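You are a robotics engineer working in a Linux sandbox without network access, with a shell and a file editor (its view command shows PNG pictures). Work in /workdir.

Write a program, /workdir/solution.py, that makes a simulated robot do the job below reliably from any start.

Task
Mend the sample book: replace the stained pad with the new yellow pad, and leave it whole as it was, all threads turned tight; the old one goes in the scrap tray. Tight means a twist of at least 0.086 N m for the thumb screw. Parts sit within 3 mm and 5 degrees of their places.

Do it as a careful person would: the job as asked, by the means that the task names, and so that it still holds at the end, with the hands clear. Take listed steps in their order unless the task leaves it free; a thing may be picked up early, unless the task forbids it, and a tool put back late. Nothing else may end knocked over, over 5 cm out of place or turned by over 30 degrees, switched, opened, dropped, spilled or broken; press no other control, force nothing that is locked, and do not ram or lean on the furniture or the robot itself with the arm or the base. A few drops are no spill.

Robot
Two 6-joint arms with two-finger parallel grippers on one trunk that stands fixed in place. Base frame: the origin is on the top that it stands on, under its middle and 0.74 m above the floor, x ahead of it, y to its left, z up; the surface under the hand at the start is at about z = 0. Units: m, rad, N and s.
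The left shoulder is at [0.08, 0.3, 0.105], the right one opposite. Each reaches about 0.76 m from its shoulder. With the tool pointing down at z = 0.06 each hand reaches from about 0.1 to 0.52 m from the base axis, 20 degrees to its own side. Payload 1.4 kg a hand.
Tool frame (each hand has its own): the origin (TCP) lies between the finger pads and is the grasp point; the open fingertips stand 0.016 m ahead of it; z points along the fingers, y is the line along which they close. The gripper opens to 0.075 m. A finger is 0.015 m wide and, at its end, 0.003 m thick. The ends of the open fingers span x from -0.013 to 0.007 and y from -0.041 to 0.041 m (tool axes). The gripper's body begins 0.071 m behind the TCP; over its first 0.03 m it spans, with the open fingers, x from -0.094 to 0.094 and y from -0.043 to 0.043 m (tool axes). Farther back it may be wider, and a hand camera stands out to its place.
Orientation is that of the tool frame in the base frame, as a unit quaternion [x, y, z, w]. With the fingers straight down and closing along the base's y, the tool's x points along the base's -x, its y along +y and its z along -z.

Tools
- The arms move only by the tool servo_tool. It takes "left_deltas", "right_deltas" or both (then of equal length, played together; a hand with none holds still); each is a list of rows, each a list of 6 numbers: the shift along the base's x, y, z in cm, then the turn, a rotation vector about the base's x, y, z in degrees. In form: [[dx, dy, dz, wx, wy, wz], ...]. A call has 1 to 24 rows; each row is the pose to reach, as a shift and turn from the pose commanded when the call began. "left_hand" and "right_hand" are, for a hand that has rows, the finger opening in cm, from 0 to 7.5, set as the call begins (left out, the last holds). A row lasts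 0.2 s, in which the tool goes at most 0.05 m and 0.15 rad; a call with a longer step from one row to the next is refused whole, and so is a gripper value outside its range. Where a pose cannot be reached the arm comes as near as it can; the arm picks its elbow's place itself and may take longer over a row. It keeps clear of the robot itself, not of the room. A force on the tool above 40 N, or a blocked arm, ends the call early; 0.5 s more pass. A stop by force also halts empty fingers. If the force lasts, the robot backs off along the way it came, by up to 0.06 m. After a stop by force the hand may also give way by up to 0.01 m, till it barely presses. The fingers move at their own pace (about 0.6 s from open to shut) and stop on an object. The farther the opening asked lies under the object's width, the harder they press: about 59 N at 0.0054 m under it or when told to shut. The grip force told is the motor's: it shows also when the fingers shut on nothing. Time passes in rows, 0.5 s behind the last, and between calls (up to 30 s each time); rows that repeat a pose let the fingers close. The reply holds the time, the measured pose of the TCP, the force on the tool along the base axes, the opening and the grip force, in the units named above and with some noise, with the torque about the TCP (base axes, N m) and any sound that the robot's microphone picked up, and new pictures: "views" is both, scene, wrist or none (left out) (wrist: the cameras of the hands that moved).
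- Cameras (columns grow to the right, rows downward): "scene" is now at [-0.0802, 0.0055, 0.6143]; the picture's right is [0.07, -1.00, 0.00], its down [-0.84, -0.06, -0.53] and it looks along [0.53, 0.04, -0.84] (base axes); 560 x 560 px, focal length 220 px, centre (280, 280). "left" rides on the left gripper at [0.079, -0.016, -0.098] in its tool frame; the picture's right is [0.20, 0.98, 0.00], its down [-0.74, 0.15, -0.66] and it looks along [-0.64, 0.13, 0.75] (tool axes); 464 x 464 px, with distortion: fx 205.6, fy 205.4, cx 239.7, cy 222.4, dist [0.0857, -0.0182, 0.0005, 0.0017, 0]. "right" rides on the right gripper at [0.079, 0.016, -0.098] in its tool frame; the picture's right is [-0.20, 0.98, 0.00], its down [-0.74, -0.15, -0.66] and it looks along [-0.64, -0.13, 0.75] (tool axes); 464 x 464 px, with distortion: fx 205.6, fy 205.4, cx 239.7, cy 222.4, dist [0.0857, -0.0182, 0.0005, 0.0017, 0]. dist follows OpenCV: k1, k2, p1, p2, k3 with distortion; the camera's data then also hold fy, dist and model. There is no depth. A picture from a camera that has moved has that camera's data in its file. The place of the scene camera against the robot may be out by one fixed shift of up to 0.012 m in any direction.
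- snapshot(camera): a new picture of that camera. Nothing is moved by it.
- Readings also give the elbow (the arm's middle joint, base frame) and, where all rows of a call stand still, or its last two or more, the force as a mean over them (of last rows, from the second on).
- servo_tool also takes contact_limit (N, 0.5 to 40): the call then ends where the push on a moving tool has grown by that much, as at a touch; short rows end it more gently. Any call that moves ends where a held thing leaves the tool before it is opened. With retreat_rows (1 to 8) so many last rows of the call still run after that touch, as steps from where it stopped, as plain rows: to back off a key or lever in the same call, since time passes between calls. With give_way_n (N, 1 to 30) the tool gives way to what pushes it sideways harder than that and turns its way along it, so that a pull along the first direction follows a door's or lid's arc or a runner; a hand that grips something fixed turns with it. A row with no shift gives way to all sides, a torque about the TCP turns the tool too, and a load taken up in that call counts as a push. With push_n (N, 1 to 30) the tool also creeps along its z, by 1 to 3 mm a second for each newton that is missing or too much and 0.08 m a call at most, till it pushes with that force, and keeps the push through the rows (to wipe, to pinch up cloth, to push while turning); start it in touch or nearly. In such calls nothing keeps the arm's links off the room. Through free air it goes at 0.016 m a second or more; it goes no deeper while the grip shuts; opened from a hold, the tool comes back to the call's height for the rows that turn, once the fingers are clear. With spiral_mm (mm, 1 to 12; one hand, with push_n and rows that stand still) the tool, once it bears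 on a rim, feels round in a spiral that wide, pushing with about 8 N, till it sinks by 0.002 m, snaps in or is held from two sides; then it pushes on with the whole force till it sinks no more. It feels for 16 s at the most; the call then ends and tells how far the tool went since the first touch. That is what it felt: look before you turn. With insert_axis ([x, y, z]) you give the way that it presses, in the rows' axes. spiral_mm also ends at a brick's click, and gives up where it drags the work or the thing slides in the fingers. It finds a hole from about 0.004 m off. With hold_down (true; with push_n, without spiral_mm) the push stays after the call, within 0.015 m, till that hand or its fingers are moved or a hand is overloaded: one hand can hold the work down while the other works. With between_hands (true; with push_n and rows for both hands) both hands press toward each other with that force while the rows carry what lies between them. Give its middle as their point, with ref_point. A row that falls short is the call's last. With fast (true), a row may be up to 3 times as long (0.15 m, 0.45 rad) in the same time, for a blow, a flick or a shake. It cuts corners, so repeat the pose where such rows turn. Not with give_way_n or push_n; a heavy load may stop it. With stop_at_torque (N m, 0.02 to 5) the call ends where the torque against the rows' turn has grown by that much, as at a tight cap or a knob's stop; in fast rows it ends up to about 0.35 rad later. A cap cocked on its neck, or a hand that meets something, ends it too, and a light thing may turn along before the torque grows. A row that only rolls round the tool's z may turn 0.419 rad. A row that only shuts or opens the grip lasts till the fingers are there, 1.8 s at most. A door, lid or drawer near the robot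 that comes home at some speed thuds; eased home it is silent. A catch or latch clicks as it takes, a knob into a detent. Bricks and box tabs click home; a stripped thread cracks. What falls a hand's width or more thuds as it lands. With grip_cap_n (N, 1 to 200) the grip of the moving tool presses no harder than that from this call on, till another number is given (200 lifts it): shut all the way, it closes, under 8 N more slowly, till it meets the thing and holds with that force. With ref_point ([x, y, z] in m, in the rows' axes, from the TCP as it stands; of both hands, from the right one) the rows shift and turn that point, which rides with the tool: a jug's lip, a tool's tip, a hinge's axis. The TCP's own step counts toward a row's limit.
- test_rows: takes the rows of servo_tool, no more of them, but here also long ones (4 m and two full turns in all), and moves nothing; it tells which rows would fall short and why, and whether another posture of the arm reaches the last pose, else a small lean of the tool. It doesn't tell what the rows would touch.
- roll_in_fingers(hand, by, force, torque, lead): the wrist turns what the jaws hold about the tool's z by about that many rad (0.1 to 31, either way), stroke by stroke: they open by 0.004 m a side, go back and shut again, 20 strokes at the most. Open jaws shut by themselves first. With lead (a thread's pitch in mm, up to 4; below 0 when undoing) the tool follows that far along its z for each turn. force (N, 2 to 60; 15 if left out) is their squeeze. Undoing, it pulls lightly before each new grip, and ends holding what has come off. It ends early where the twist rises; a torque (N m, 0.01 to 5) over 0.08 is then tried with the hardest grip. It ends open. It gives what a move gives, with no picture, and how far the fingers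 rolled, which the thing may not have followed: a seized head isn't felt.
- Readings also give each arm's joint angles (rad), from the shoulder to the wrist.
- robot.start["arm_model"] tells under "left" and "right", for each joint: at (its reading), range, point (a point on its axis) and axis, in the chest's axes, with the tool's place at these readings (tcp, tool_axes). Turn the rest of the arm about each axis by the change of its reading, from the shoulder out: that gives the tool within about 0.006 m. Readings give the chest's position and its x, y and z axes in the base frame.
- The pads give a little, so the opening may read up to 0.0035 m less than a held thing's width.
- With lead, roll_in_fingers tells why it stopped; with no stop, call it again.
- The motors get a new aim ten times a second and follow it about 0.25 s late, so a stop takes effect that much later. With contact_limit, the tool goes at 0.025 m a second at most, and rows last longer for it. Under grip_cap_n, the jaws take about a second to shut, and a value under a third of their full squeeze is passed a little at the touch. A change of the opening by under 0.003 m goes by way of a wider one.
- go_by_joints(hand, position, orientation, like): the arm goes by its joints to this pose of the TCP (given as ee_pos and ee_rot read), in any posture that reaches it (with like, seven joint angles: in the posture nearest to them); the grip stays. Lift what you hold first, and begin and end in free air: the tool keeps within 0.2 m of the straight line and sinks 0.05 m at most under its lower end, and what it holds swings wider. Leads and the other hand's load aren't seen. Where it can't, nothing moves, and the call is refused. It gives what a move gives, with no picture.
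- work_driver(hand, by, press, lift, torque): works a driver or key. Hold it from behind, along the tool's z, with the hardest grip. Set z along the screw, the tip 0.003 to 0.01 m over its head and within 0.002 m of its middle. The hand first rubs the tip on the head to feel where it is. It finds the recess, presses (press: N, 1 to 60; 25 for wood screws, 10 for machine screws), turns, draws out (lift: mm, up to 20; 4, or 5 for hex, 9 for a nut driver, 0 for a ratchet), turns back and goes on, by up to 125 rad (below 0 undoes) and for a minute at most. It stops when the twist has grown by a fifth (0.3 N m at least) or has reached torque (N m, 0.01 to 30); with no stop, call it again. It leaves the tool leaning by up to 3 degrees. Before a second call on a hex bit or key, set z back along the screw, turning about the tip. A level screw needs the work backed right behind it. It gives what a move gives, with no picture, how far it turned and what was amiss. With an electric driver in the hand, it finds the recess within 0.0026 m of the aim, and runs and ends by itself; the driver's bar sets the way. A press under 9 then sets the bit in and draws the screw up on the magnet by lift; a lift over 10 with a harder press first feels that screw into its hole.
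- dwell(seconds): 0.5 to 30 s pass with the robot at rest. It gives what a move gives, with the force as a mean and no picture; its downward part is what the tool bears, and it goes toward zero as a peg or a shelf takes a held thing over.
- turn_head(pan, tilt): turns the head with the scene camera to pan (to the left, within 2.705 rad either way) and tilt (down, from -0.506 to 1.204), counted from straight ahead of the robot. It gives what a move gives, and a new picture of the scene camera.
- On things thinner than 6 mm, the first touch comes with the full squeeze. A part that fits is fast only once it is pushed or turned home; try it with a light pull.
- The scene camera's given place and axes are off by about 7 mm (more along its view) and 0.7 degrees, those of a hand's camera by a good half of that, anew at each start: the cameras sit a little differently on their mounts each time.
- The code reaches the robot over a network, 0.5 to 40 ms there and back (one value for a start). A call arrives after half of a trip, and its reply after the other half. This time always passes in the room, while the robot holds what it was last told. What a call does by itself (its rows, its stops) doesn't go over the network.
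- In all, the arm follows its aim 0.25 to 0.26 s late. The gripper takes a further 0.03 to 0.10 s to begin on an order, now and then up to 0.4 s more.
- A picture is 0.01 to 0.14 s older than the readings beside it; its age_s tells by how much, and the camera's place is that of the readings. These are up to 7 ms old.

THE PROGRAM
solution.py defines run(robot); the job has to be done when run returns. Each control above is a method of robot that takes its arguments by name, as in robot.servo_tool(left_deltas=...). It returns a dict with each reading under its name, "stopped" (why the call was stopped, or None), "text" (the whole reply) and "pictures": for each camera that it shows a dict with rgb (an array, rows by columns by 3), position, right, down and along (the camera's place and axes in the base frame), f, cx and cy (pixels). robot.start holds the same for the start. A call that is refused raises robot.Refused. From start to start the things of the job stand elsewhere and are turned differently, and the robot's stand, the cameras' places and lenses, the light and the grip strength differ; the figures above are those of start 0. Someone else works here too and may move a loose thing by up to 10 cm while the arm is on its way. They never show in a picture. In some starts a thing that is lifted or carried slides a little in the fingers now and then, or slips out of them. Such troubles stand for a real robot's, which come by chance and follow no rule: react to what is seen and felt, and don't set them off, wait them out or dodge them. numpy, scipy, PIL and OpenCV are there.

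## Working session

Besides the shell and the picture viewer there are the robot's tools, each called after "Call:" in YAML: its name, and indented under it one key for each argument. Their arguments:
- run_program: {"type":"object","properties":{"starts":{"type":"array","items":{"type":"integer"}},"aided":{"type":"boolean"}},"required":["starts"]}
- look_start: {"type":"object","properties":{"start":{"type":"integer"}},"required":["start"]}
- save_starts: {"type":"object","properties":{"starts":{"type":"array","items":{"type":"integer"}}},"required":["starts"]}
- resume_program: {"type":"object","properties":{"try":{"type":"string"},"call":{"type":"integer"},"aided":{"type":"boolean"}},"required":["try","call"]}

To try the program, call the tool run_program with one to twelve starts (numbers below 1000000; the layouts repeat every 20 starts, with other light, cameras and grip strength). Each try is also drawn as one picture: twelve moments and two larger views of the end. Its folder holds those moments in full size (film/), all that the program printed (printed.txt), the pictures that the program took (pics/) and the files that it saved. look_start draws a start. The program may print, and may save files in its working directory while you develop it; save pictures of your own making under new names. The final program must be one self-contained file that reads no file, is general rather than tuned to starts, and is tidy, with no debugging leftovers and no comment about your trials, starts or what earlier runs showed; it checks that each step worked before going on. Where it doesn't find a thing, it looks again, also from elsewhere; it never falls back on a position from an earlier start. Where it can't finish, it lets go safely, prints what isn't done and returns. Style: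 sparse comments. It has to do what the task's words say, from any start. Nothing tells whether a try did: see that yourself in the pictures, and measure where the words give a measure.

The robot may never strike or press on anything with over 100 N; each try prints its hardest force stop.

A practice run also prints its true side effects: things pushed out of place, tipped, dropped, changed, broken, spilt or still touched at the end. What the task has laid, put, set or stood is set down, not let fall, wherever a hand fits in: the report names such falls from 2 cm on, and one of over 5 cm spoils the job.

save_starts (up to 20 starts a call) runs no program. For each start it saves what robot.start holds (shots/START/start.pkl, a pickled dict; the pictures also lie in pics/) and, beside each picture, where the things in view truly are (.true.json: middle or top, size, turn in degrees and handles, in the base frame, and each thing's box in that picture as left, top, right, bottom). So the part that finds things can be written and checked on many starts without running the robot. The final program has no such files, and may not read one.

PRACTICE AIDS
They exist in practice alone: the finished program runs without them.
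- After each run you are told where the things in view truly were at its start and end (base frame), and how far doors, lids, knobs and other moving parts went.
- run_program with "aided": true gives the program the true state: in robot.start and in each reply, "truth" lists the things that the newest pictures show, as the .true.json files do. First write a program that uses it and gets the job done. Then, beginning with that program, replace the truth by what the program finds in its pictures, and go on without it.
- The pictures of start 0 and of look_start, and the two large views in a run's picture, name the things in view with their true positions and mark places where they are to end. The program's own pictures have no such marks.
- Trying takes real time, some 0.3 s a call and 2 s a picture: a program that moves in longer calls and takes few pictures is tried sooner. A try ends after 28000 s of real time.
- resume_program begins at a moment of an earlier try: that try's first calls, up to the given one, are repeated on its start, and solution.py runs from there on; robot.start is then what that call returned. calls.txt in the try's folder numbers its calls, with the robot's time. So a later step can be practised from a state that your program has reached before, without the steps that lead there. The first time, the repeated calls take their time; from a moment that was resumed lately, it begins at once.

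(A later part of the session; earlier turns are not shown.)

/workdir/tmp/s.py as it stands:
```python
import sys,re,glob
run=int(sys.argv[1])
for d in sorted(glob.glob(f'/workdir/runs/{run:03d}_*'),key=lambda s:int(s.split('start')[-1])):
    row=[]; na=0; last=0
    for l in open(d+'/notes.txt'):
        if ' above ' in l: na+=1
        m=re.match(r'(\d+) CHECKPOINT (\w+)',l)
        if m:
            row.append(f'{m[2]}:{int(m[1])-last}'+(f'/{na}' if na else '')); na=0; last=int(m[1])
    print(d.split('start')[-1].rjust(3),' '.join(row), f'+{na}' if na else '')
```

Call:
run_program:
  starts: [9,15,1,5,0,3,7,11,13,16,18,19]
  aided: true

```text
start 9: the program ran to its end; ended at 1056 s after 604 calls; force stops 0; side effects: none; picture: runs/024_start9/film.png
truly, at the start (base frame, m): blue pad middle [0.332, 0.073, 0.02], turned -90.0 degrees; green pad middle [0.332, 0.073, 0.029], turned -90.0 degrees; yellow pad middle [0.272, 0.298, 0.025], turned -90.0 degrees; titled cover middle [0.332, 0.073, 0.045], turned -90.0 degrees; thumb screw middle [0.347, 0.128, 0.049], turned -90.0 degrees; thumb screw middle [0.347, 0.018, 0.049], turned -90.0 degrees; stained pad middle [0.332, 0.073, 0.038], turned -90.0 degrees; scrap tray top [0.277, -0.152, 0.016], turned -90.0 degrees; scrap tray middle [0.277, -0.152, 0.023], turned -90.0 degrees; grey work board middle [0.357, 0.073, 0.012], turned -90.0 degrees; back cover middle [0.332, 0.073, 0.029], turned -90.0 degrees; rag tray middle [0.387, -0.582, 0.007], turned -90.0 degrees; blue paste cloth middle [0.282, -0.57, 0.027], its own corners [[0.344, -0.57, 0.015], [0.302, -0.646, 0.006], [0.351, -0.604, 0.006], [0.242, -0.479, 0.001]], 20% lying open; yellow duster middle [0.514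, -0.593, 0.024], its own corners [[0.421, -0.565, 0.007], [0.455, -0.615, 0.006], [0.565, -0.671, 0.006], [0.52, -0.492, 0.016]], 25% lying open; leaflet middle [0.635, 0.018, 0.133], turned -93.0 degrees
truly, at the end (base frame, m): blue pad middle [0.332, 0.073, 0.02], turned -91.0 degrees; green pad middle [0.332, 0.073, 0.029], turned -91.0 degrees; yellow pad middle [0.332, 0.073, 0.038], turned -91.0 degrees; titled cover middle [0.331, 0.074, 0.045], turned -91.0 degrees; thumb screw middle [0.347, 0.128, 0.049], turned 9.0 degrees; thumb screw middle [0.346, 0.018, 0.049], turned -9.0 degrees; stained pad middle [0.273, -0.151, 0.021], turned -89.0 degrees; scrap tray top [0.277, -0.152, 0.016], turned -90.0 degrees; scrap tray middle [0.277, -0.152, 0.023], turned -90.0 degrees; blue paste cloth middle [0.282, -0.57, 0.027], its own corners [[0.344, -0.57, 0.015], [0.302, -0.646, 0.006], [0.351, -0.604, 0.006], [0.242, -0.479, 0.001]], 20% lying open; rag tray middle [0.387, -0.582, 0.007], turned -90.0 degrees; back cover middle [0.332, 0.073, 0.029], turned -90.0 degrees; grey work board middle [0.357, 0.073, 0.012], turned -90.0 degrees; yellow duster middle [0.514, -0.593, 0.024], its own corners [[0.421, -0.565, 0.007], [0.455, -0.615, 0.006], [0.565, -0.671, 0.006], [0.52, -0.492, 0.016]], 25% lying open

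start 15: the program ran to its end; ended at 1922 s after 1195 calls; force stops 0; side effects: none; picture: runs/024_start15/film.png
truly, at the start (base frame, m): blue pad middle [0.282, 0.023, 0.02], turned -90.0 degrees; green pad middle [0.282, 0.023, 0.029], turned -90.0 degrees; yellow pad middle [0.222, 0.248, 0.025], turned -90.0 degrees; titled cover middle [0.282, 0.023, 0.045], turned -90.0 degrees; thumb screw middle [0.297, 0.078, 0.049], turned -90.0 degrees; thumb screw middle [0.297, -0.032, 0.049], turned -90.0 degrees; stained pad middle [0.282, 0.023, 0.038], turned -90.0 degrees; scrap tray top [0.227, -0.202, 0.016], turned -90.0 degrees; scrap tray middle [0.227, -0.202, 0.023], turned -90.0 degrees; grey work board middle [0.307, 0.023, 0.012], turned -90.0 degrees; back cover middle [0.282, 0.023, 0.029], turned -90.0 degrees; leaflet middle [0.581, 0.028, 0.133], turned -93.0 degrees; rag tray middle [0.337, -0.632, 0.007], turned -90.0 degrees; yellow duster middle [0.464, -0.643, 0.024], its own corners [[0.371, -0.615, 0.007], [0.405, -0.665, 0.006], [0.515, -0.721, 0.006], [0.47, -0.542, 0.016]], 25% lying open; blue paste cloth middle [0.232, -0.62, 0.027], its own corners [[0.294, -0.62, 0.015], [0.252, -0.696, 0.006], [0.301, -0.654, 0.006], [0.192, -0.529, 0.001]], 20% lying open
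truly, at the end (base frame, m): blue pad middle [0.282, 0.018, 0.023], turned -90.0 degrees; green pad middle [0.282, 0.018, 0.032], turned -90.0 degrees; yellow pad middle [0.281, 0.019, 0.041], turned -90.0 degrees; titled cover middle [0.281, 0.019, 0.047], turned -90.0 degrees; thumb screw middle [0.297, 0.074, 0.05], turned 44.0 degrees; thumb screw middle [0.346, -0.03, 0.023], turned -125.0 degrees; stained pad middle [0.227, -0.203, 0.021], turned -90.0 degrees; scrap tray top [0.227, -0.202, 0.016], turned -90.0 degrees; scrap tray middle [0.227, -0.202, 0.023], turned -90.0 degrees; blue paste cloth middle [0.232, -0.62, 0.027], its own corners [[0.294, -0.62, 0.015], [0.252, -0.696, 0.006], [0.301, -0.654, 0.006], [0.192, -0.529, 0.001]], 20% lying open; rag tray middle [0.337, -0.632, 0.007], turned -90.0 degrees; grey work board middle [0.307, 0.023, 0.012], turned -90.0 degrees; back cover middle [0.282, 0.018, 0.031], turned -90.0 degrees; yellow duster middle [0.464, -0.643, 0.024], its own corners [[0.371, -0.615, 0.007], [0.405, -0.665, 0.006], [0.515, -0.721, 0.006], [0.47, -0.542, 0.016]], 25% lying open
Trouble: the left thumb screw slipped out of the fingers.
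/workdir/src/f_job.py:345: RuntimeWarning: invalid value encountered in arccos
  cost = np.arccos(along) / DEG + 3 * up + (0.04 - opening) / MM + 100 * skew + 200 * (skew > 0.3)
Trouble: the left arm was stopped (stopped in row 9 (left hand): the held thing left the tool; the commanded pose is now the measured one).
Trouble: the right thumb screw is not between the fingers as it should be.
Trouble: the right camera does not see the board as expected.
Trouble: the right camera does not see the board as expected.
Trouble: the right camera does not see the board as expected.
Trouble: the right camera does not see the board as expected.
Trouble: the right camera does not see the board as expected.
Trouble: the right camera does not see the board as expected.
Trouble: the right camera does not see the board as expected.
Trouble: the right camera does not see the board as expected.
Trouble: the right camera does not see the board as expected.
Trouble: the right camera does not see the board as expected.
Trouble: the right camera does not see the board as expected.
Trouble: the right camera does not see the board as expected.
Trouble: the right camera does not see the board as expected.
Trouble: the right camera does not see the board as expected.
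Trouble: the right camera does not see the board as expected.
Trouble: the right camera does not see the board as expected.
Trouble: the right camera does not see the board as expected.
Trouble: the right camera does not see the board as expected.
Trouble: the right camera does not see the board as expected.
Trouble: the right camera does not see the board as expected.
Trouble: the right camera does not see the board as expected.
Trouble: the right camera does not see the board as expected.
Trouble: the right camera does not see the board as expected.
NOT DONE turn the right thumb screw tight

start 1: the program ran to its end; ended at 1142 s after 702 calls; force stops 0; side effects: none; picture: runs/024_start1/film.png
truly, at the start (base frame, m): blue pad middle [0.332, 0.023, 0.02], turned -90.0 degrees; green pad middle [0.332, 0.023, 0.029], turned -90.0 degrees; yellow pad middle [0.272, 0.248, 0.025], turned -90.0 degrees; titled cover middle [0.332, 0.023, 0.045], turned -90.0 degrees; thumb screw middle [0.347, 0.078, 0.049], turned -90.0 degrees; thumb screw middle [0.347, -0.032, 0.049], turned -90.0 degrees; stained pad middle [0.332, 0.023, 0.038], turned -90.0 degrees; scrap tray top [0.277, -0.202, 0.016], turned -90.0 degrees; scrap tray middle [0.277, -0.202, 0.023], turned -90.0 degrees; grey work board middle [0.357, 0.023, 0.012], turned -90.0 degrees; back cover middle [0.332, 0.023, 0.029], turned -90.0 degrees; leaflet middle [0.634, 0.02, 0.133], turned -87.0 degrees; blue paste cloth middle [0.282, -0.62, 0.027], its own corners [[0.344, -0.62, 0.015], [0.302, -0.696, 0.006], [0.351, -0.654, 0.006], [0.242, -0.529, 0.001]], 20% lying open; rag tray middle [0.387, -0.632, 0.007], turned -90.0 degrees; yellow duster middle [0.514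, -0.643, 0.024], its own corners [[0.421, -0.615, 0.007], [0.455, -0.665, 0.006], [0.565, -0.721, 0.006], [0.52, -0.542, 0.016]], 25% lying open
truly, at the end (base frame, m): blue pad middle [0.332, 0.023, 0.02], turned -91.0 degrees; green pad middle [0.332, 0.023, 0.029], turned -91.0 degrees; yellow pad middle [0.333, 0.023, 0.038], turned -90.0 degrees; titled cover middle [0.332, 0.023, 0.045], turned -91.0 degrees; thumb screw middle [0.347, 0.078, 0.049], turned 2.0 degrees; thumb screw middle [0.347, -0.032, 0.049], turned -3.0 degrees; stained pad middle [0.277, -0.204, 0.021], turned -90.0 degrees; scrap tray top [0.277, -0.202, 0.016], turned -90.0 degrees; scrap tray middle [0.277, -0.202, 0.023], turned -90.0 degrees; blue paste cloth middle [0.282, -0.62, 0.027], its own corners [[0.344, -0.62, 0.015], [0.302, -0.696, 0.006], [0.351, -0.654, 0.006], [0.242, -0.529, 0.001]], 20% lying open; rag tray middle [0.387, -0.632, 0.007], turned -90.0 degrees; back cover middle [0.332, 0.023, 0.029], turned -90.0 degrees; grey work board middle [0.357, 0.023, 0.012], turned -90.0 degrees; yellow duster middle [0.514, -0.643, 0.024], its own corners [[0.421, -0.615, 0.007], [0.455, -0.665, 0.006], [0.565, -0.721, 0.006], [0.52, -0.542, 0.016]], 25% lying open

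start 5: the program ran to its end; ended at 1083 s after 624 calls; force stops 0; side effects: none; picture: runs/024_start5/film.png
truly, at the start (base frame, m): blue pad middle [0.282, 0.123, 0.02], turned -90.0 degrees; green pad middle [0.282, 0.123, 0.029], turned -90.0 degrees; yellow pad middle [0.222, 0.348, 0.025], turned -90.0 degrees; titled cover middle [0.282, 0.123, 0.045], turned -90.0 degrees; thumb screw middle [0.297, 0.178, 0.049], turned -90.0 degrees; thumb screw middle [0.297, 0.068, 0.049], turned -90.0 degrees; stained pad middle [0.282, 0.123, 0.038], turned -90.0 degrees; scrap tray top [0.227, -0.102, 0.016], turned -90.0 degrees; grey work board middle [0.307, 0.123, 0.012], turned -90.0 degrees; back cover middle [0.282, 0.123, 0.029], turned -90.0 degrees; leaflet middle [0.592, 0.131, 0.133], turned -92.0 degrees; rag tray middle [0.337, -0.532, 0.007], turned -90.0 degrees; scrap tray middle [0.227, -0.102, 0.023], turned -90.0 degrees; yellow duster middle [0.464, -0.543, 0.024], its own corners [[0.371, -0.515, 0.007], [0.405, -0.565, 0.006], [0.515, -0.621, 0.006], [0.47, -0.442, 0.016]], 25% lying open; blue paste cloth middle [0.232, -0.52, 0.027], its own corners [[0.294, -0.52, 0.015], [0.252, -0.596, 0.006], [0.301, -0.554, 0.006], [0.192, -0.429, 0.001]], 20% lying open
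truly, at the end (base frame, m): blue pad middle [0.282, 0.123, 0.02], turned -91.0 degrees; green pad middle [0.282, 0.123, 0.029], turned -91.0 degrees; yellow pad middle [0.282, 0.123, 0.038], turned -91.0 degrees; titled cover middle [0.282, 0.123, 0.045], turned -91.0 degrees; thumb screw middle [0.297, 0.178, 0.049], turned 10.0 degrees; thumb screw middle [0.296, 0.068, 0.049], turned 14.0 degrees; stained pad middle [0.229, -0.101, 0.021], turned -89.0 degrees; scrap tray top [0.227, -0.102, 0.016], turned -90.0 degrees; blue paste cloth middle [0.232, -0.52, 0.027], its own corners [[0.294, -0.52, 0.015], [0.252, -0.596, 0.006], [0.301, -0.554, 0.006], [0.192, -0.429, 0.001]], 20% lying open; rag tray middle [0.337, -0.532, 0.007], turned -90.0 degrees; back cover middle [0.282, 0.123, 0.029], turned -90.0 degrees; scrap tray middle [0.227, -0.102, 0.023], turned -90.0 degrees; grey work board middle [0.307, 0.123, 0.012], turned -90.0 degrees; yellow duster middle [0.464, -0.543, 0.024], its own corners [[0.371, -0.515, 0.007], [0.405, -0.565, 0.006], [0.515, -0.621, 0.006], [0.47, -0.442, 0.016]], 25% lying open; leaflet middle [0.592, 0.131, 0.133], turned -92.0 degrees
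Trouble: the stained pad does not lie where it was put.

start 0: the program ran to its end; ended at 4145 s after 2902 calls; force stops 0; side effects: none; picture: runs/024_start0/film.png
truly, at the start (base frame, m): blue pad middle [0.332, 0.023, 0.02], turned -90.0 degrees; green pad middle [0.332, 0.023, 0.029], turned -90.0 degrees; yellow pad middle [0.272, 0.248, 0.025], turned -90.0 degrees; titled cover middle [0.332, 0.023, 0.045], turned -90.0 degrees; thumb screw middle [0.347, 0.078, 0.049], turned -90.0 degrees; thumb screw middle [0.347, -0.032, 0.049], turned -90.0 degrees; stained pad middle [0.332, 0.023, 0.038], turned -90.0 degrees; scrap tray top [0.277, -0.202, 0.016], turned -90.0 degrees; scrap tray middle [0.277, -0.202, 0.023], turned -90.0 degrees; leaflet middle [0.635, 0.119, 0.133], turned -92.0 degrees; grey work board middle [0.357, 0.023, 0.012], turned -90.0 degrees; back cover middle [0.332, 0.023, 0.029], turned -90.0 degrees; blue paste cloth middle [0.282, -0.62, 0.027], its own corners [[0.344, -0.62, 0.015], [0.302, -0.696, 0.006], [0.351, -0.654, 0.006], [0.242, -0.529, 0.001]], 20% lying open; rag tray middle [0.387, -0.632, 0.007], turned -90.0 degrees; yellow duster middle [0.514, -0.643, 0.024], its own corners [[0.421, -0.615, 0.007], [0.455, -0.665, 0.006], [0.565, -0.721, 0.006], [0.52, -0.542, 0.016]], 25% lying open
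truly, at the end (base frame, m): blue pad middle [0.332, 0.024, 0.02], turned -91.0 degrees; green pad middle [0.332, 0.024, 0.029], turned -91.0 degrees; yellow pad middle [0.332, 0.024, 0.038], turned -91.0 degrees; titled cover middle [0.332, 0.023, 0.045], turned -91.0 degrees; thumb screw middle [0.348, 0.078, 0.049], turned 12.0 degrees; thumb screw middle [0.347, -0.032, 0.049], turned 5.0 degrees; stained pad middle [0.277, -0.202, 0.021], turned -90.0 degrees; scrap tray top [0.277, -0.202, 0.016], turned -90.0 degrees; scrap tray middle [0.277, -0.202, 0.023], turned -90.0 degrees; blue paste cloth middle [0.282, -0.62, 0.027], its own corners [[0.344, -0.62, 0.015], [0.302, -0.696, 0.006], [0.351, -0.654, 0.006], [0.242, -0.529, 0.001]], 20% lying open; rag tray middle [0.387, -0.632, 0.007], turned -90.0 degrees; back cover middle [0.332, 0.023, 0.029], turned -90.0 degrees; grey work board middle [0.357, 0.023, 0.012], turned -90.0 degrees; yellow duster middle [0.514, -0.643, 0.024], its own corners [[0.421, -0.615, 0.007], [0.455, -0.665, 0.006], [0.565, -0.721, 0.006], [0.52, -0.542, 0.016]], 25% lying open; leaflet middle [0.635, 0.119, 0.133], turned -92.0 degrees
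Trouble: the right thumb screw does not stand in the block.
Trouble: the right thumb screw does not stand in the block.
Trouble: the right thumb screw does not stand in the block.
Trouble: the right thumb screw does not stand in the block.
Trouble: the right thumb screw is not between the fingers as it should be.

start 3: the program ran to its end; ended at 1161 s after 713 calls; force stops 0; side effects: none; picture: runs/024_start3/film.png
truly, at the start (base frame, m): blue pad middle [0.332, -0.027, 0.02], turned -90.0 degrees; green pad middle [0.332, -0.027, 0.029], turned -90.0 degrees; yellow pad middle [0.272, 0.198, 0.025], turned -90.0 degrees; titled cover middle [0.332, -0.027, 0.045], turned -90.0 degrees; thumb screw middle [0.347, 0.028, 0.049], turned -90.0 degrees; thumb screw middle [0.347, -0.082, 0.049], turned -90.0 degrees; stained pad middle [0.332, -0.027, 0.038], turned -90.0 degrees; scrap tray top [0.277, -0.252, 0.016], turned -90.0 degrees; scrap tray middle [0.277, -0.252, 0.023], turned -90.0 degrees; grey work board middle [0.357, -0.027, 0.012], turned -90.0 degrees; back cover middle [0.332, -0.027, 0.029], turned -90.0 degrees; leaflet middle [0.648, -0.024, 0.133], turned -90.0 degrees; blue paste cloth middle [0.282, -0.67, 0.027], its own corners [[0.344, -0.67, 0.015], [0.302, -0.746, 0.006], [0.351, -0.704, 0.006], [0.242, -0.579, 0.001]], 20% lying open; rag tray middle [0.387, -0.682, 0.007], turned -90.0 degrees; yellow duster middle [0.514, -0.693, 0.024], its own corners [[0.421, -0.665, 0.007], [0.455, -0.715, 0.006], [0.565, -0.771, 0.006], [0.52, -0.592, 0.016]], 25% lying open
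truly, at the end (base frame, m): blue pad middle [0.332, -0.027, 0.02], turned -90.0 degrees; green pad middle [0.332, -0.027, 0.029], turned -90.0 degrees; yellow pad middle [0.331, -0.026, 0.038], turned -91.0 degrees; titled cover middle [0.332, -0.027, 0.045], turned -91.0 degrees; thumb screw middle [0.347, 0.028, 0.049], turned 7.0 degrees; thumb screw middle [0.347, -0.082, 0.049], turned 9.0 degrees; stained pad middle [0.277, -0.254, 0.021], turned -90.0 degrees; scrap tray top [0.277, -0.252, 0.016], turned -90.0 degrees; scrap tray middle [0.277, -0.252, 0.023], turned -90.0 degrees; blue paste cloth middle [0.282, -0.67, 0.027], its own corners [[0.344, -0.67, 0.015], [0.302, -0.746, 0.006], [0.351, -0.704, 0.006], [0.242, -0.579, 0.001]], 20% lying open; back cover middle [0.332, -0.027, 0.029], turned -90.0 degrees; grey work board middle [0.357, -0.027, 0.012], turned -90.0 degrees; rag tray middle [0.387, -0.682, 0.007], turned -90.0 degrees; yellow duster middle [0.514, -0.693, 0.024], its own corners [[0.421, -0.665, 0.007], [0.455, -0.715, 0.006], [0.565, -0.771, 0.006], [0.52, -0.592, 0.016]], 25% lying open

start 7: the program ran to its end; ended at 3539 s after 2116 calls; force stops 0; side effects: none; picture: runs/024_start7/film.png
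truly, at the start (base frame, m): blue pad middle [0.332, 0.123, 0.02], turned -90.0 degrees; green pad middle [0.332, 0.123, 0.029], turned -90.0 degrees; yellow pad middle [0.272, 0.348, 0.025], turned -90.0 degrees; titled cover middle [0.332, 0.123, 0.045], turned -90.0 degrees; thumb screw middle [0.347, 0.178, 0.049], turned -90.0 degrees; thumb screw middle [0.347, 0.068, 0.049], turned -90.0 degrees; stained pad middle [0.332, 0.123, 0.038], turned -90.0 degrees; scrap tray top [0.277, -0.102, 0.016], turned -90.0 degrees; grey work board middle [0.357, 0.123, 0.012], turned -90.0 degrees; back cover middle [0.332, 0.123, 0.029], turned -90.0 degrees; scrap tray middle [0.277, -0.102, 0.023], turned -90.0 degrees; rag tray middle [0.387, -0.532, 0.007], turned -90.0 degrees; blue paste cloth middle [0.282, -0.52, 0.027], its own corners [[0.344, -0.52, 0.015], [0.302, -0.596, 0.006], [0.351, -0.554, 0.006], [0.242, -0.429, 0.001]], 20% lying open; leaflet middle [0.637, 0.117, 0.133], turned -93.0 degrees; yellow duster middle [0.514, -0.543, 0.024], its own corners [[0.421, -0.515, 0.007], [0.455, -0.565, 0.006], [0.565, -0.621, 0.006], [0.52, -0.442, 0.016]], 25% lying open
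truly, at the end (base frame, m): blue pad middle [0.332, 0.123, 0.02], turned -90.0 degrees; green pad middle [0.332, 0.123, 0.029], turned -90.0 degrees; yellow pad middle [0.332, 0.123, 0.038], turned -90.0 degrees; titled cover middle [0.332, 0.123, 0.045], turned -91.0 degrees; thumb screw middle [0.347, 0.178, 0.049], turned 19.0 degrees; thumb screw middle [0.26, 0.076, 0.02], turned -63.0 degrees; stained pad middle [0.277, -0.102, 0.021], turned -90.0 degrees; scrap tray top [0.277, -0.102, 0.016], turned -90.0 degrees; blue paste cloth middle [0.282, -0.52, 0.027], its own corners [[0.344, -0.52, 0.015], [0.302, -0.596, 0.006], [0.351, -0.554, 0.006], [0.242, -0.429, 0.001]], 20% lying open; rag tray middle [0.387, -0.532, 0.007], turned -90.0 degrees; back cover middle [0.332, 0.123, 0.029], turned -90.0 degrees; grey work board middle [0.357, 0.123, 0.012], turned -90.0 degrees; scrap tray middle [0.277, -0.102, 0.023], turned -90.0 degrees; yellow duster middle [0.514, -0.543, 0.024], its own corners [[0.421, -0.515, 0.007], [0.455, -0.565, 0.006], [0.565, -0.621, 0.006], [0.52, -0.442, 0.016]], 25% lying open; leaflet middle [0.637, 0.117, 0.133], turned -93.0 degrees
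Trouble: the left camera does not see the board as expected.
Trouble: the left camera does not see the board as expected.
Trouble: the right camera does not see the board as expected.
Trouble: the right camera does not see the board as expected.
Trouble: the left camera does not see the board as expected.
Trouble: the right camera does not see the board as expected.
Trouble: the right thumb screw does not stand in the block.
Trouble: the left camera does not see the board as expected.
NOT DONE turn the right thumb screw tight

start 11: the program ran to its end; ended at 9058 s after 8557 calls; force stops 0; side effects: none; picture: runs/024_start11/film.png
truly, at the start (base frame, m): blue pad middle [0.282, 0.123, 0.02], turned -90.0 degrees; green pad middle [0.282, 0.123, 0.029], turned -90.0 degrees; yellow pad middle [0.222, 0.348, 0.025], turned -90.0 degrees; titled cover middle [0.282, 0.123, 0.045], turned -90.0 degrees; thumb screw middle [0.297, 0.178, 0.049], turned -90.0 degrees; thumb screw middle [0.297, 0.068, 0.049], turned -90.0 degrees; stained pad middle [0.282, 0.123, 0.038], turned -90.0 degrees; scrap tray top [0.227, -0.102, 0.016], turned -90.0 degrees; grey work board middle [0.307, 0.123, 0.012], turned -90.0 degrees; back cover middle [0.282, 0.123, 0.029], turned -90.0 degrees; rag tray middle [0.337, -0.532, 0.007], turned -90.0 degrees; yellow duster middle [0.464, -0.543, 0.024], its own corners [[0.371, -0.515, 0.007], [0.405, -0.565, 0.006], [0.515, -0.621, 0.006], [0.47, -0.442, 0.016]], 25% lying open; scrap tray middle [0.227, -0.102, 0.023], turned -90.0 degrees; blue paste cloth middle [0.232, -0.52, 0.027], its own corners [[0.294, -0.52, 0.015], [0.252, -0.596, 0.006], [0.301, -0.554, 0.006], [0.192, -0.429, 0.001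]], 20% lying open; leaflet middle [0.591, 0.016, 0.133], turned -91.0 degrees
truly, at the end (base frame, m): blue pad middle [0.308, 0.099, 0.024], turned -66.0 degrees; green pad middle [0.308, 0.099, 0.033], turned -65.0 degrees; yellow pad middle [0.283, -0.061, 0.023], turned -95.0 degrees; titled cover middle [0.316, 0.349, 0.022], turned -90.0 degrees; thumb screw middle [0.395, 0.148, 0.027], turned 22.0 degrees; thumb screw middle [0.395, 0.101, 0.027], turned 32.0 degrees; stained pad middle [0.204, -0.1, 0.021], turned -97.0 degrees; scrap tray top [0.202, -0.098, 0.016], turned -97.0 degrees; blue paste cloth middle [0.232, -0.52, 0.027], its own corners [[0.294, -0.52, 0.015], [0.252, -0.596, 0.006], [0.301, -0.554, 0.006], [0.192, -0.429, 0.001]], 20% lying open; rag tray middle [0.337, -0.532, 0.007], turned -90.0 degrees; grey work board middle [0.311, 0.124, 0.012], turned -90.0 degrees; back cover middle [0.308, 0.098, 0.032], turned -65.0 degrees; yellow duster middle [0.464, -0.543, 0.024], its own corners [[0.371, -0.515, 0.007], [0.405, -0.565, 0.006], [0.515, -0.621, 0.006], [0.47, -0.442, 0.016]], 25% lying open; scrap tray middle [0.202, -0.098, 0.023], turned -97.0 degrees; leaflet middle [0.591, 0.016, 0.133], turned -91.0 degrees
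Trouble: the new pad could not be brought over its place.
Trouble: the new pad could not be brought over its place.
Trouble: the new pad could not be brought over its place.
Trouble: the new pad could not be brought over its place.
Trouble: the new pad could not be brought over its place.
Trouble: the new pad would not go on the posts.
Trouble: the new pad could not be brought over its place.
Trouble: the new pad could not be brought over its place.
Trouble: the new pad slipped out of the fingers.
Trouble: the new pad could not be brought over its place.
Trouble: the new pad could not be brought over its place.
Trouble: the new pad could not be brought over its place.
Trouble: the new pad slipped out of the fingers.
Trouble: the new pad could not be brought over its place.
Trouble: the new pad could not be brought over its place.
Trouble: the new pad slipped out of the fingers.
Trouble: the new pad could not be brought over its place.
Trouble: the new pad could not be brought over its place.
Trouble: the new pad would not go on the posts.
Trouble: the new pad would not go on the posts.
Trouble: the new pad slipped out of the fingers.
Trouble: the new pad is not between the fingers as it should be.
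Trouble: the new pad lies where the fingers cannot get at it.
Trouble: the new pad is not between the fingers as it should be.
Trouble: the new pad is not between the fingers as it should be.
NOT DONE put on the new pad

start 13: the program ran to its end; ended at 1961 s after 1223 calls; force stops 0; side effects: none; picture: runs/024_start13/film.png
truly, at the start (base frame, m): blue pad middle [0.332, -0.027, 0.02], turned -90.0 degrees; green pad middle [0.332, -0.027, 0.029], turned -90.0 degrees; yellow pad middle [0.272, 0.198, 0.025], turned -90.0 degrees; titled cover middle [0.332, -0.027, 0.045], turned -90.0 degrees; thumb screw middle [0.347, 0.028, 0.049], turned -90.0 degrees; thumb screw middle [0.347, -0.082, 0.049], turned -90.0 degrees; scrap tray top [0.277, -0.252, 0.016], turned -90.0 degrees; scrap tray middle [0.277, -0.252, 0.023], turned -90.0 degrees; grey work board middle [0.357, -0.027, 0.012], turned -90.0 degrees; back cover middle [0.332, -0.027, 0.029], turned -90.0 degrees; leaflet middle [0.636, -0.038, 0.133], turned -93.0 degrees; blue paste cloth middle [0.282, -0.67, 0.027], its own corners [[0.344, -0.67, 0.015], [0.302, -0.746, 0.006], [0.351, -0.704, 0.006], [0.242, -0.579, 0.001]], 20% lying open; rag tray middle [0.387, -0.682, 0.007], turned -90.0 degrees; yellow duster middle [0.514, -0.693, 0.024], its own corners [[0.421, -0.665, 0.007], [0.455, -0.715, 0.006], [0.565, -0.771, 0.006], [0.52, -0.592, 0.016]], 25% lying open
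truly, at the end (base frame, m): blue pad middle [0.332, -0.026, 0.02], turned -90.0 degrees; green pad middle [0.332, -0.026, 0.029], turned -90.0 degrees; yellow pad middle [0.331, -0.026, 0.038], turned -91.0 degrees; titled cover middle [0.331, -0.026, 0.045], turned -90.0 degrees; thumb screw middle [0.347, 0.028, 0.049], turned 3.0 degrees; thumb screw middle [0.347, -0.082, 0.049], turned 59.0 degrees; stained pad middle [0.278, -0.253, 0.021], turned -90.0 degrees; scrap tray top [0.277, -0.252, 0.016], turned -90.0 degrees; scrap tray middle [0.277, -0.252, 0.023], turned -90.0 degrees; blue paste cloth middle [0.282, -0.67, 0.027], its own corners [[0.344, -0.67, 0.015], [0.302, -0.746, 0.006], [0.351, -0.704, 0.006], [0.242, -0.579, 0.001]], 20% lying open; back cover middle [0.332, -0.026, 0.029], turned -90.0 degrees; grey work board middle [0.357, -0.027, 0.012], turned -90.0 degrees; rag tray middle [0.387, -0.682, 0.007], turned -90.0 degrees; yellow duster middle [0.514, -0.693, 0.024], its own corners [[0.421, -0.665, 0.007], [0.455, -0.715, 0.006], [0.565, -0.771, 0.006], [0.52, -0.592, 0.016]], 25% lying open
Trouble: the right thumb screw slipped out of the fingers.

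start 16: the program ran to its end; ended at 1178 s after 738 calls; force stops 0; side effects: none; picture: runs/024_start16/film.png
truly, at the start (base frame, m): blue pad middle [0.332, -0.027, 0.02], turned -90.0 degrees; green pad middle [0.332, -0.027, 0.029], turned -90.0 degrees; yellow pad middle [0.272, 0.198, 0.025], turned -90.0 degrees; titled cover middle [0.332, -0.027, 0.045], turned -90.0 degrees; thumb screw middle [0.347, 0.028, 0.049], turned -90.0 degrees; thumb screw middle [0.347, -0.082, 0.049], turned -90.0 degrees; stained pad middle [0.332, -0.027, 0.038], turned -90.0 degrees; scrap tray top [0.277, -0.252, 0.016], turned -90.0 degrees; scrap tray middle [0.277, -0.252, 0.023], turned -90.0 degrees; grey work board middle [0.357, -0.027, 0.012], turned -90.0 degrees; back cover middle [0.332, -0.027, 0.029], turned -90.0 degrees; leaflet middle [0.638, -0.052, 0.133], turned -93.0 degrees; blue paste cloth middle [0.282, -0.67, 0.027], its own corners [[0.344, -0.67, 0.015], [0.302, -0.746, 0.006], [0.351, -0.704, 0.006], [0.242, -0.579, 0.001]], 20% lying open; rag tray middle [0.387, -0.682, 0.007], turned -90.0 degrees; yellow duster middle [0.514, -0.693, 0.024], its own corners [[0.421, -0.665, 0.007], [0.455, -0.715, 0.006], [0.565, -0.771, 0.006], [0.52, -0.592, 0.016]], 25% lying open
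truly, at the end (base frame, m): blue pad middle [0.332, -0.027, 0.02], turned -91.0 degrees; green pad middle [0.332, -0.027, 0.029], turned -91.0 degrees; yellow pad middle [0.331, -0.026, 0.038], turned -91.0 degrees; titled cover middle [0.332, -0.027, 0.045], turned -90.0 degrees; thumb screw middle [0.347, 0.028, 0.049], turned 13.0 degrees; thumb screw middle [0.347, -0.082, 0.049], turned 12.0 degrees; stained pad middle [0.277, -0.253, 0.021], turned -90.0 degrees; scrap tray top [0.277, -0.252, 0.016], turned -90.0 degrees; scrap tray middle [0.277, -0.252, 0.023], turned -90.0 degrees; back cover middle [0.332, -0.027, 0.029], turned -90.0 degrees; grey work board middle [0.357, -0.027, 0.012], turned -90.0 degrees; blue paste cloth middle [0.282, -0.67, 0.027], its own corners [[0.344, -0.67, 0.015], [0.302, -0.746, 0.006], [0.351, -0.704, 0.006], [0.242, -0.579, 0.001]], 20% lying open; rag tray middle [0.387, -0.682, 0.007], turned -90.0 degrees; yellow duster middle [0.514, -0.693, 0.024], its own corners [[0.421, -0.665, 0.007], [0.455, -0.715, 0.006], [0.565, -0.771, 0.006], [0.52, -0.592, 0.016]], 25% lying open

start 18: the program ran to its end; ended at 2136 s after 1383 calls; force stops 1, the hardest at 40 N; side effects: none; picture: runs/024_start18/film.png
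truly, at the start (base frame, m): blue pad middle [0.282, 0.123, 0.02], turned -90.0 degrees; green pad middle [0.282, 0.123, 0.029], turned -90.0 degrees; yellow pad middle [0.222, 0.348, 0.025], turned -90.0 degrees; titled cover middle [0.282, 0.123, 0.045], turned -90.0 degrees; thumb screw middle [0.297, 0.178, 0.049], turned -90.0 degrees; thumb screw middle [0.297, 0.068, 0.049], turned -90.0 degrees; stained pad middle [0.282, 0.123, 0.038], turned -90.0 degrees; scrap tray top [0.227, -0.102, 0.016], turned -90.0 degrees; grey work board middle [0.307, 0.123, 0.012], turned -90.0 degrees; back cover middle [0.282, 0.123, 0.029], turned -90.0 degrees; rag tray middle [0.337, -0.532, 0.007], turned -90.0 degrees; yellow duster middle [0.464, -0.543, 0.024], its own corners [[0.371, -0.515, 0.007], [0.405, -0.565, 0.006], [0.515, -0.621, 0.006], [0.47, -0.442, 0.016]], 25% lying open; scrap tray middle [0.227, -0.102, 0.023], turned -90.0 degrees; blue paste cloth middle [0.232, -0.52, 0.027], its own corners [[0.294, -0.52, 0.015], [0.252, -0.596, 0.006], [0.301, -0.554, 0.006], [0.192, -0.429, 0.001]], 20% lying open; leaflet middle [0.579, 0.049, 0.133], turned -91.0 degrees
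truly, at the end (base frame, m): blue pad middle [0.282, 0.123, 0.02], turned -90.0 degrees; green pad middle [0.282, 0.123, 0.029], turned -91.0 degrees; yellow pad middle [0.282, 0.124, 0.038], turned -91.0 degrees; titled cover middle [0.282, 0.124, 0.045], turned -91.0 degrees; thumb screw middle [0.297, 0.178, 0.049], turned -61.0 degrees; thumb screw middle [0.296, 0.068, 0.049], turned -137.0 degrees; stained pad middle [0.226, -0.102, 0.021], turned -90.0 degrees; scrap tray top [0.227, -0.102, 0.016], turned -90.0 degrees; blue paste cloth middle [0.232, -0.52, 0.027], its own corners [[0.294, -0.52, 0.015], [0.252, -0.596, 0.006], [0.301, -0.554, 0.006], [0.192, -0.429, 0.001]], 20% lying open; rag tray middle [0.337, -0.532, 0.007], turned -90.0 degrees; back cover middle [0.282, 0.123, 0.029], turned -90.0 degrees; grey work board middle [0.307, 0.123, 0.012], turned -90.0 degrees; scrap tray middle [0.227, -0.102, 0.023], turned -90.0 degrees; yellow duster middle [0.464, -0.543, 0.024], its own corners [[0.371, -0.515, 0.007], [0.405, -0.565, 0.006], [0.515, -0.621, 0.006], [0.47, -0.442, 0.016]], 25% lying open; leaflet middle [0.579, 0.049, 0.133], turned -91.0 degrees
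Trouble: the right thumb screw is not in its place.
Trouble: the right thumb screw could not be brought over its place.
Trouble: the right thumb screw could not be brought over its place.
Trouble: the right arm was stopped (stopped in row 2 (right hand): the force on the tool passed its limit at 40 N (the readings are from after the stop); the commanded pose is now the measured one).

start 19: the program ran to its end; ended at 1226 s after 726 calls; force stops 0; side effects: none; picture: runs/024_start19/film.png
truly, at the start (base frame, m): blue pad middle [0.332, 0.073, 0.02], turned -90.0 degrees; green pad middle [0.332, 0.073, 0.029], turned -90.0 degrees; yellow pad middle [0.272, 0.298, 0.025], turned -90.0 degrees; titled cover middle [0.332, 0.073, 0.045], turned -90.0 degrees; thumb screw middle [0.347, 0.128, 0.049], turned -90.0 degrees; thumb screw middle [0.347, 0.018, 0.049], turned -90.0 degrees; stained pad middle [0.332, 0.073, 0.038], turned -90.0 degrees; scrap tray top [0.277, -0.152, 0.016], turned -90.0 degrees; scrap tray middle [0.277, -0.152, 0.023], turned -90.0 degrees; grey work board middle [0.357, 0.073, 0.012], turned -90.0 degrees; back cover middle [0.332, 0.073, 0.029], turned -90.0 degrees; rag tray middle [0.387, -0.582, 0.007], turned -90.0 degrees; blue paste cloth middle [0.282, -0.57, 0.027], its own corners [[0.344, -0.57, 0.015], [0.302, -0.646, 0.006], [0.351, -0.604, 0.006], [0.242, -0.479, 0.001]], 20% lying open; leaflet middle [0.635, 0.062, 0.133], turned -86.0 degrees; yellow duster middle [0.514, -0.593, 0.024], its own corners [[0.421, -0.565, 0.007], [0.455, -0.615, 0.006], [0.565, -0.671, 0.006], [0.52, -0.492, 0.016]], 25% lying open
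truly, at the end (base frame, m): blue pad middle [0.332, 0.073, 0.02], turned -90.0 degrees; green pad middle [0.332, 0.073, 0.029], turned -90.0 degrees; yellow pad middle [0.331, 0.073, 0.038], turned -90.0 degrees; titled cover middle [0.331, 0.073, 0.045], turned -91.0 degrees; thumb screw middle [0.347, 0.128, 0.049], turned 10.0 degrees; thumb screw middle [0.346, 0.018, 0.049], turned -28.0 degrees; stained pad middle [0.277, -0.152, 0.021], turned -90.0 degrees; scrap tray top [0.277, -0.152, 0.016], turned -90.0 degrees; blue paste cloth middle [0.282, -0.57, 0.027], its own corners [[0.344, -0.57, 0.015], [0.302, -0.646, 0.006], [0.351, -0.604, 0.006], [0.242, -0.479, 0.001]], 20% lying open; scrap tray middle [0.277, -0.152, 0.023], turned -90.0 degrees; rag tray middle [0.387, -0.582, 0.007], turned -90.0 degrees; back cover middle [0.332, 0.073, 0.029], turned -90.0 degrees; grey work board middle [0.357, 0.073, 0.012], turned -90.0 degrees; yellow duster middle [0.514, -0.593, 0.024], its own corners [[0.421, -0.565, 0.007], [0.455, -0.615, 0.006], [0.565, -0.671, 0.006], [0.52, -0.492, 0.016]], 25% lying open; leaflet middle [0.635, 0.062, 0.133], turned -86.0 degrees
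```

```bash
cd /workdir; python tmp/s.py 24; grep -n -E "TROUBLE|HUNT|CHECK" runs/024_start11/notes.txt | head -20; awk '/CHECKPOINT old/{f=1} f' runs/024_start11/notes.txt | head -50 | cut -c1-200
```

```text
  0 board:0 begunr:8 begun:10 parkedl:121/1 parkedr:137/3 cover:25 old:33 overn:17 stacked:41/1 overc:25 covered:25/1 overl:37 inl:16/1 tightl:79 overr:19 overr:191/5 overr:209/6 overr:220/6 overr:201/5 overr:916/19 overr:138/6 overr:296/5 inr:33/1 tightr:102 
  1 board:0 begunr:8 begun:10 parkedl:98/1 parkedr:144/1 cover:43 old:44 overn:20 stacked:35/1 overc:17 covered:22/1 overl:18 inl:21/1 tightl:75 overr:26 inr:29/1 tightr:88 
  3 board:0 begunr:8 begun:9 parkedl:156/1 parkedr:110/1 cover:32 old:43 overn:16 stacked:26/1 overc:19 covered:17/1 overl:32 inl:18/1 tightl:80 overr:33 inr:38/1 tightr:73 
  5 board:0 begunr:9 begun:10 parkedl:96/1 parkedr:94/1 cover:33 old:57 overn:20 stacked:15/1 overc:20 covered:11/1 overl:20 inl:31/1 tightl:74 overr:21 inr:40/1 tightr:69 
  7 board:0 begunr:9 begun:10 parkedl:130/1 parkedr:167/1 cover:37 old:48 overn:19 stacked:28/1 overc:17 covered:25/1 overl:20 inl:29/1 tightl:95 overr:27 overr:423/7 overr:998/13 
  9 board:0 begunr:8 begun:10 parkedl:105/1 parkedr:98/1 cover:29 old:37 overn:17 stacked:14/1 overc:18 covered:31/1 overl:19 inl:17/1 tightl:72 overr:30 inr:25/1 tightr:71 
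 11 board:0 begunr:9 begun:10 parkedl:93/1 parkedr:99/1 cover:33 old:55 overn:17 overn:420/9 overn:507/11 overn:454/10 overn:359/7 overn:555/13 overn:721/13 overn:566/11 overn:474/7 overn:423/10 overn:356/7 overn:276/9 overn:377/6 overn:445/9 overn:474/9 overn:468/10 overn:848/13 +13
 13 board:0 begunr:8 begun:9 parkedl:105/1 parkedr:689/14 cover:38 old:44 overn:17 stacked:20/1 overc:14 covered:26/1 overl:22 inl:31/1 tightl:76 overr:27 inr:24/1 tightr:70 
 15 board:0 begunr:8 begun:9 parkedl:100/1 parkedr:166/1 cover:35 old:42 overn:22 stacked:14/1 overc:16 covered:19/1 overl:240/3 inl:19/1 tightl:79 overr:30 inr:172/2 inr:22 
 16 board:0 begunr:8 begun:9 parkedl:143/1 parkedr:139/1 cover:28 old:43 overn:17 stacked:22/1 overc:24 covered:37/1 overl:22 inl:28/1 tightl:76 overr:28 inr:30/1 tightr:81 
 18 board:0 begunr:9 begun:10 parkedl:90/1 parkedr:94/1 cover:30 old:45 overn:17 stacked:19/1 overc:13 covered:25/1 overl:20 inl:14/1 tightl:77 overr:833/18 inr:16/1 tightr:68 
 19 board:0 begunr:8 begun:10 parkedl:101/1 parkedr:104/1 cover:31 old:35 overn:15 stacked:14/1 overc:17 covered:28/1 overl:23 inl:20/1 tightl:93 overr:37 inr:97/2 tightr:89 
1:0 CHECKPOINT board t=0
6:9 CHECKPOINT begunr t=15
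11:19 CHECKPOINT begun t=34
37:112 CHECKPOINT parkedl t=206
64:211 CHECKPOINT parkedr t=394
78:244 CHECKPOINT cover t=443
97:299 CHECKPOINT old t=525
106:316 CHECKPOINT overn t=558
177:703 TROUBLE Trouble('the new pad could not be brought over its place')
194:736 CHECKPOINT overn t=1000
281:1193 TROUBLE Trouble('the new pad could not be brought over its place')
299:1243 CHECKPOINT overn t=1510
380:1666 TROUBLE Trouble('the new pad could not be brought over its place')
397:1697 CHECKPOINT overn t=1964
452:2022 TROUBLE Trouble('the new pad could not be brought over its place')
469:2056 CHECKPOINT overn t=2345
570:2576 TROUBLE Trouble('the new pad could not be brought over its place')
588:2611 CHECKPOINT overn t=2891
699:3295 TROUBLE Trouble('the new pad would not go on the posts')
716:3332 CHECKPOINT overn t=3591
299 CHECKPOINT old t=525
303 look l [-1.   4.7 92.6] jump [-0.5  0.1  0.   0.1  0.   0. ] book [-0.8 -0.5 -0.  -0.1] w0 work:347/0.74 book:201/0.13 stai:2/1.00 scra:28/0.00 left:32/0.47 righ:22/0.45
304 look l [-1.   4.7 92.6] jump [-0. -0.  0.  0. -0. -0.] book [-0.8 -0.5 -0.  -0.1] w0 work:347/0.73 book:184/0.15 stai:3/0.67 scra:30/0.06 left:32/0.47 righ:24/0.46
307 look l [-59.7 227.   63.9] jump [ 0.1 -0.9  0.  -0.1 -0.1  0. ] book [-0.8 -0.5 -0.  -0.1] w0 work:199/0.87 new :219/0.69 cove:210/0.61
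307 found 0.69 [-60.23 224.59  20.    -0.    -0.     0.06] true ([-60, 225, 25], 0.0, 0)
309 look l [-60.2 227.   40.3] jump [ 0.   0.1 -0.2  0.   0.1  0. ] book [-0.8 -0.5 -0.  -0.1] w0 work:164/0.88 new :242/0.67 cove:194/0.65
311 look l [-60.3 227.   40.3] jump [-0.   0.1 -0.   0.   0.   0. ] book [-0.8 -0.5 -0.  -0.1] w0 work:153/0.90 new :196/0.65 cove:215/0.67
314 look l [-59.4 227.1  75.3] jump [ 0.   0.5  0.5  0.  -0.1  0.2] book [-0.8 -0.5 -0.  -0.1] w0 work:188/0.90 book:8/0.50 new :196/0.67 cove:236/0.54
314 lifted [-59.05 224.48  55.32   0.25  -0.9    0.09] true ([-59, 225, 59], 0.0, 1)
316 CHECKPOINT overn t=558
317 look l [-0.3  2.7 73.1] jump [ 0.1  0.1 -0.7  0.1  0.1 -0.2] book [-0.8 -0.5 -0.  -0.1] w0 work:311/0.82 book:35/0.20 new :197/0.73 scra:1/0.00 left:37/0.49 righ:28/0.64
321 look l [-0.5  2.5 70.5] jump [-0.1  0.3  0.2  0.   0.   0. ] book [-0.8 -0.5 -0.  -0.1] w0 work:311/0.83 book:35/0.23 new :177/0.53 left:37/0.57 righ:28/0.64
324 look l [-0.8  1.6 69.7] jump [-0.1 -0.  -0.1  0.   0.  -0. ] book [-0.8 -0.5 -0.  -0.1] w0 work:308/0.83 book:35/0.23 new :133/0.84 left:38/0.55 righ:27/0.63
324 above [ 0.08 -0.4  15.68 -1.56 -0.03 -0.14] true ([0, -1, 53], 0.0, 2)
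325 pressed [ 0.22 -0.41 14.53 -0.89  0.63 -0.19] true ([0, -1, 53], 0.0, 2)
326 look l [-0.   1.6 69.6] jump [ 0.4  0.2  0.9 -0.1 -0.1  0.1] book [-0.8 -0.5 -0.  -0.1] w0 work:312/0.79 book:35/0.20 new :159/0.62 left:39/0.51 righ:28/0.64
326 down [ 0.67 -0.4  15.54 -2.06  0.53 -0.09] true ([0, -1, 53], 0.0, 2)
327 look l [-0.   1.6 69.6] jump [-0.  0.  0.  0. -0.  0.] book [-0.8 -0.5 -0.  -0.1] w0 work:311/0.80 book:35/0.20 new :150/0.55 left:36/0.56 righ:29/0.66
340 look l [-0.3  1.3 69.6] jump [-0.5 -0.4 -0.8  0.1  0.1 -0.2] book [-0.8 -0.5 -0.  -0.1] w0 work:316/0.82 book:34/0.00 new :132/0.68 scra:1/0.00 left:38/0.63 righ:25/0.44
347 look l [-0.4  1.  69.6] jump [ 0.  -0.4 -0.4 -0.1  0.  -0. ] book [-0.8 -0.5 -0.  -0.1] w0 work:318/0.80 new :110/0.82 left:36/0.64 righ:26/0.58
355 look l [-0.6  0.9 69.6] jump [-0.1 -0.2  0.1 -0.  -0.1  0. ] book [-0.8 -0.5 -0.  -0.1] w0 work:305/0.84 new :126/0.85 left:36/0.53 righ:27/0.41
366 look l [-0.5  0.8 69.6] jump [-0.1 -0.1 -0.2  0.   0.  -0.1] book [-0.8 -0.5 -0.  -0.1] w0 work:309/0.81 new :123/0.66 left:37/0.51 righ:26/0.40
369 above [ 0.63  0.45 15.4  -0.69 -0.41 -0.04] true ([0, 0, 53], 0.0, 2)
370 pressed [ 0.6   0.47 14.58 -0.22 -0.02 -0.03] true ([0, 0, 53], 0.0, 2)
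371 look l [-0.3  0.7 69.6] jump [-0.2 -0.1  0.9 -0.1 -0.1 -0. ] book [-0.8 -0.5 -0.  -0.1] w0 work:303/0.85 new :153/0.74 left:37/0.57 righ:26/0.50
371 down [ 0.49  0.18 15.38 -1.61 -0.04 -0.11] true ([0, 0, 53], 0.0, 2)
372 look l [-0.3  0.7 69.6] jump [-0. -0.  0.  0. -0. -0.] book [-0.8 -0.5 -0.  -0.1] w0 work:305/0.86 new :123/0.70 left:37/0.57 righ:24/0.50
385 look l [ 0.  -0.2 69.8] jump [ 0.5  0.1 -0.9  0.   0.1  0.1] book [-0.8 -0.5 -0.  -0.1] w0 work:298/0.95 new :152/0.80 left:36/0.44 righ:26/0.46
398 look l [-0.2 -0.6 69.7] jump [-0.   0.2  0.   0.   0.   0. ] book [-0.8 -0.5 -0.  -0.1] w0 work:305/0.96 new :119/0.76 left:34/0.56 righ:28/0.39
411 look l [-0.3 -0.8 69.7] jump [ 0.  -0.  -0.1 -0.   0.   0. ] book [-0.8 -0.5 -0.  -0.1] w0 work:299/0.96 new :119/0.78 left:35/0.74 righ:29/0.55
424 look l [-0.2 -0.8 69.7] jump [-0.  -0.2 -0.2 -0.   0.  -0. ] book [-0.8 -0.5 -0.  -0.1] w0 work:294/0.96 new :139/0.76 left:35/0.57 righ:29/0.48
425 above [ 0.15 -0.91 15.87 -0.3  -0.38 -0.16] true ([0, -1, 53], 0.0, 2)
426 pressed [ 0.52 -0.03 14.96  0.44 -0.18 -0.13] true ([0, 0, 53], 0.0, 3)
427 look l [-0.2 -0.9 69.5] jump [ 0.1 -0.1  0.9 -0.1 -0.1 -0. ] book [-0.8 -0.5 -0.  -0.1] w1 work:294/0.96 new :119/0.73 left:36/0.64 righ:29/0.59
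427 down [ 0.53 -0.3  15.78 -0.63 -0.31 -0.13] true ([0, 0, 53], 0.0, 3)
428 look l [-0.2 -0.8 69.5] jump [-0.  0.  0.  0. -0. -0.] book [-0.8 -0.5 -0.  -0.1] w0 work:291/0.96 new :120/0.77 left:35/0.63 righ:29/0.52
441 look l [-0.5 -0.9 69.6] jump [ 0.1  0.5 -0.9  0.1  0.1  0.1] book [-0.8 -0.5 -0.  -0.1] w0 work:281/0.96 new :137/0.79 left:35/0.57 righ:29/0.52
454 look l [-1.1 -1.3 69.7] jump [-0.3 -0.3  0.  -0.   0.  -0. ] book [-0.8 -0.5 -0.  -0.1] w1 work:273/0.96 new :157/0.70 left:35/0.60 righ:29/0.55
454 above [-0.33 -0.11 15.6  -0.85  0.13 -0.18] true ([-1, 0, 53], 0.0, 2)
455 pressed [ 0.09  0.81 14.75  0.08  0.54 -0.21] true ([0, 0, 53], 0.0, 2)
456 look l [-0.5 -1.1 69.5] jump [ 0.  -0.4  0.7 -0.2 -0.1  0. ] book [-0.8 -0.5 -0.  -0.1] w0 work:273/0.98 new :131/0.81 left:34/0.56 righ:29/0.55
456 down [ 0.18  0.26 15.46 -1.35  0.49 -0.23] true ([0, 0, 53], 0.0, 2)
457 look l [-0.5 -1.2 69.6] jump [-0. -0.  0.  0. -0. -0.] book [-0.8 -0.5 -0.  -0.1] w0 work:275/0.96 new :133/0.81 left:36/0.56 righ:30/0.53
470 look l [-0.6 -1.6 69.5] jump [-0.2  0.2 -0.6  0.1  0.1  0. ] book [-0.8 -0.5 -0.  -0.1] w0 work:255/0.98 new :119/0.89 left:34/0.47 righ:30/0.57
483 look l [-0.6 -1.8 69.4] jump [-0.2 -0.2 -0.2  0.   0.  -0. ] book [-0.8 -0.5 -0.  -0.1] w0 work:257/0.97 new :92/0.84 left:35/0.60 righ:29/0.52
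485 look l [-0.6 -2.  69.3] jump [-0.1 -0.  -0.1  0.   0.  -0. ] book [-0.8 -0.5 -0.  -0.1] w0 work:253/0.98 new :109/0.86 left:35/0.54 righ:29/0.52
485 above [ 0.67 -0.02 15.2  -1.4  -0.66  0.06] true ([0, 0, 53], 0.0, 3)
486 pressed [ 0.5   0.63 14.34 -0.85 -0.28  0.02] true ([0, 0, 52], 0.0, 3)
487 look l [-0.3 -1.9 69.2] jump [ 0.3 -0.4  0.8 -0.1 -0.1 -0. ] book [-0.8 -0.5 -0.  -0.1] w0 work:255/0.98 new :111/0.82 left:34/0.59 righ:30/0.47
487 down [ 0.83  0.16 14.97 -1.02 -0.49  0.1 ] true ([0, 0, 52], 0.0, 3)
```

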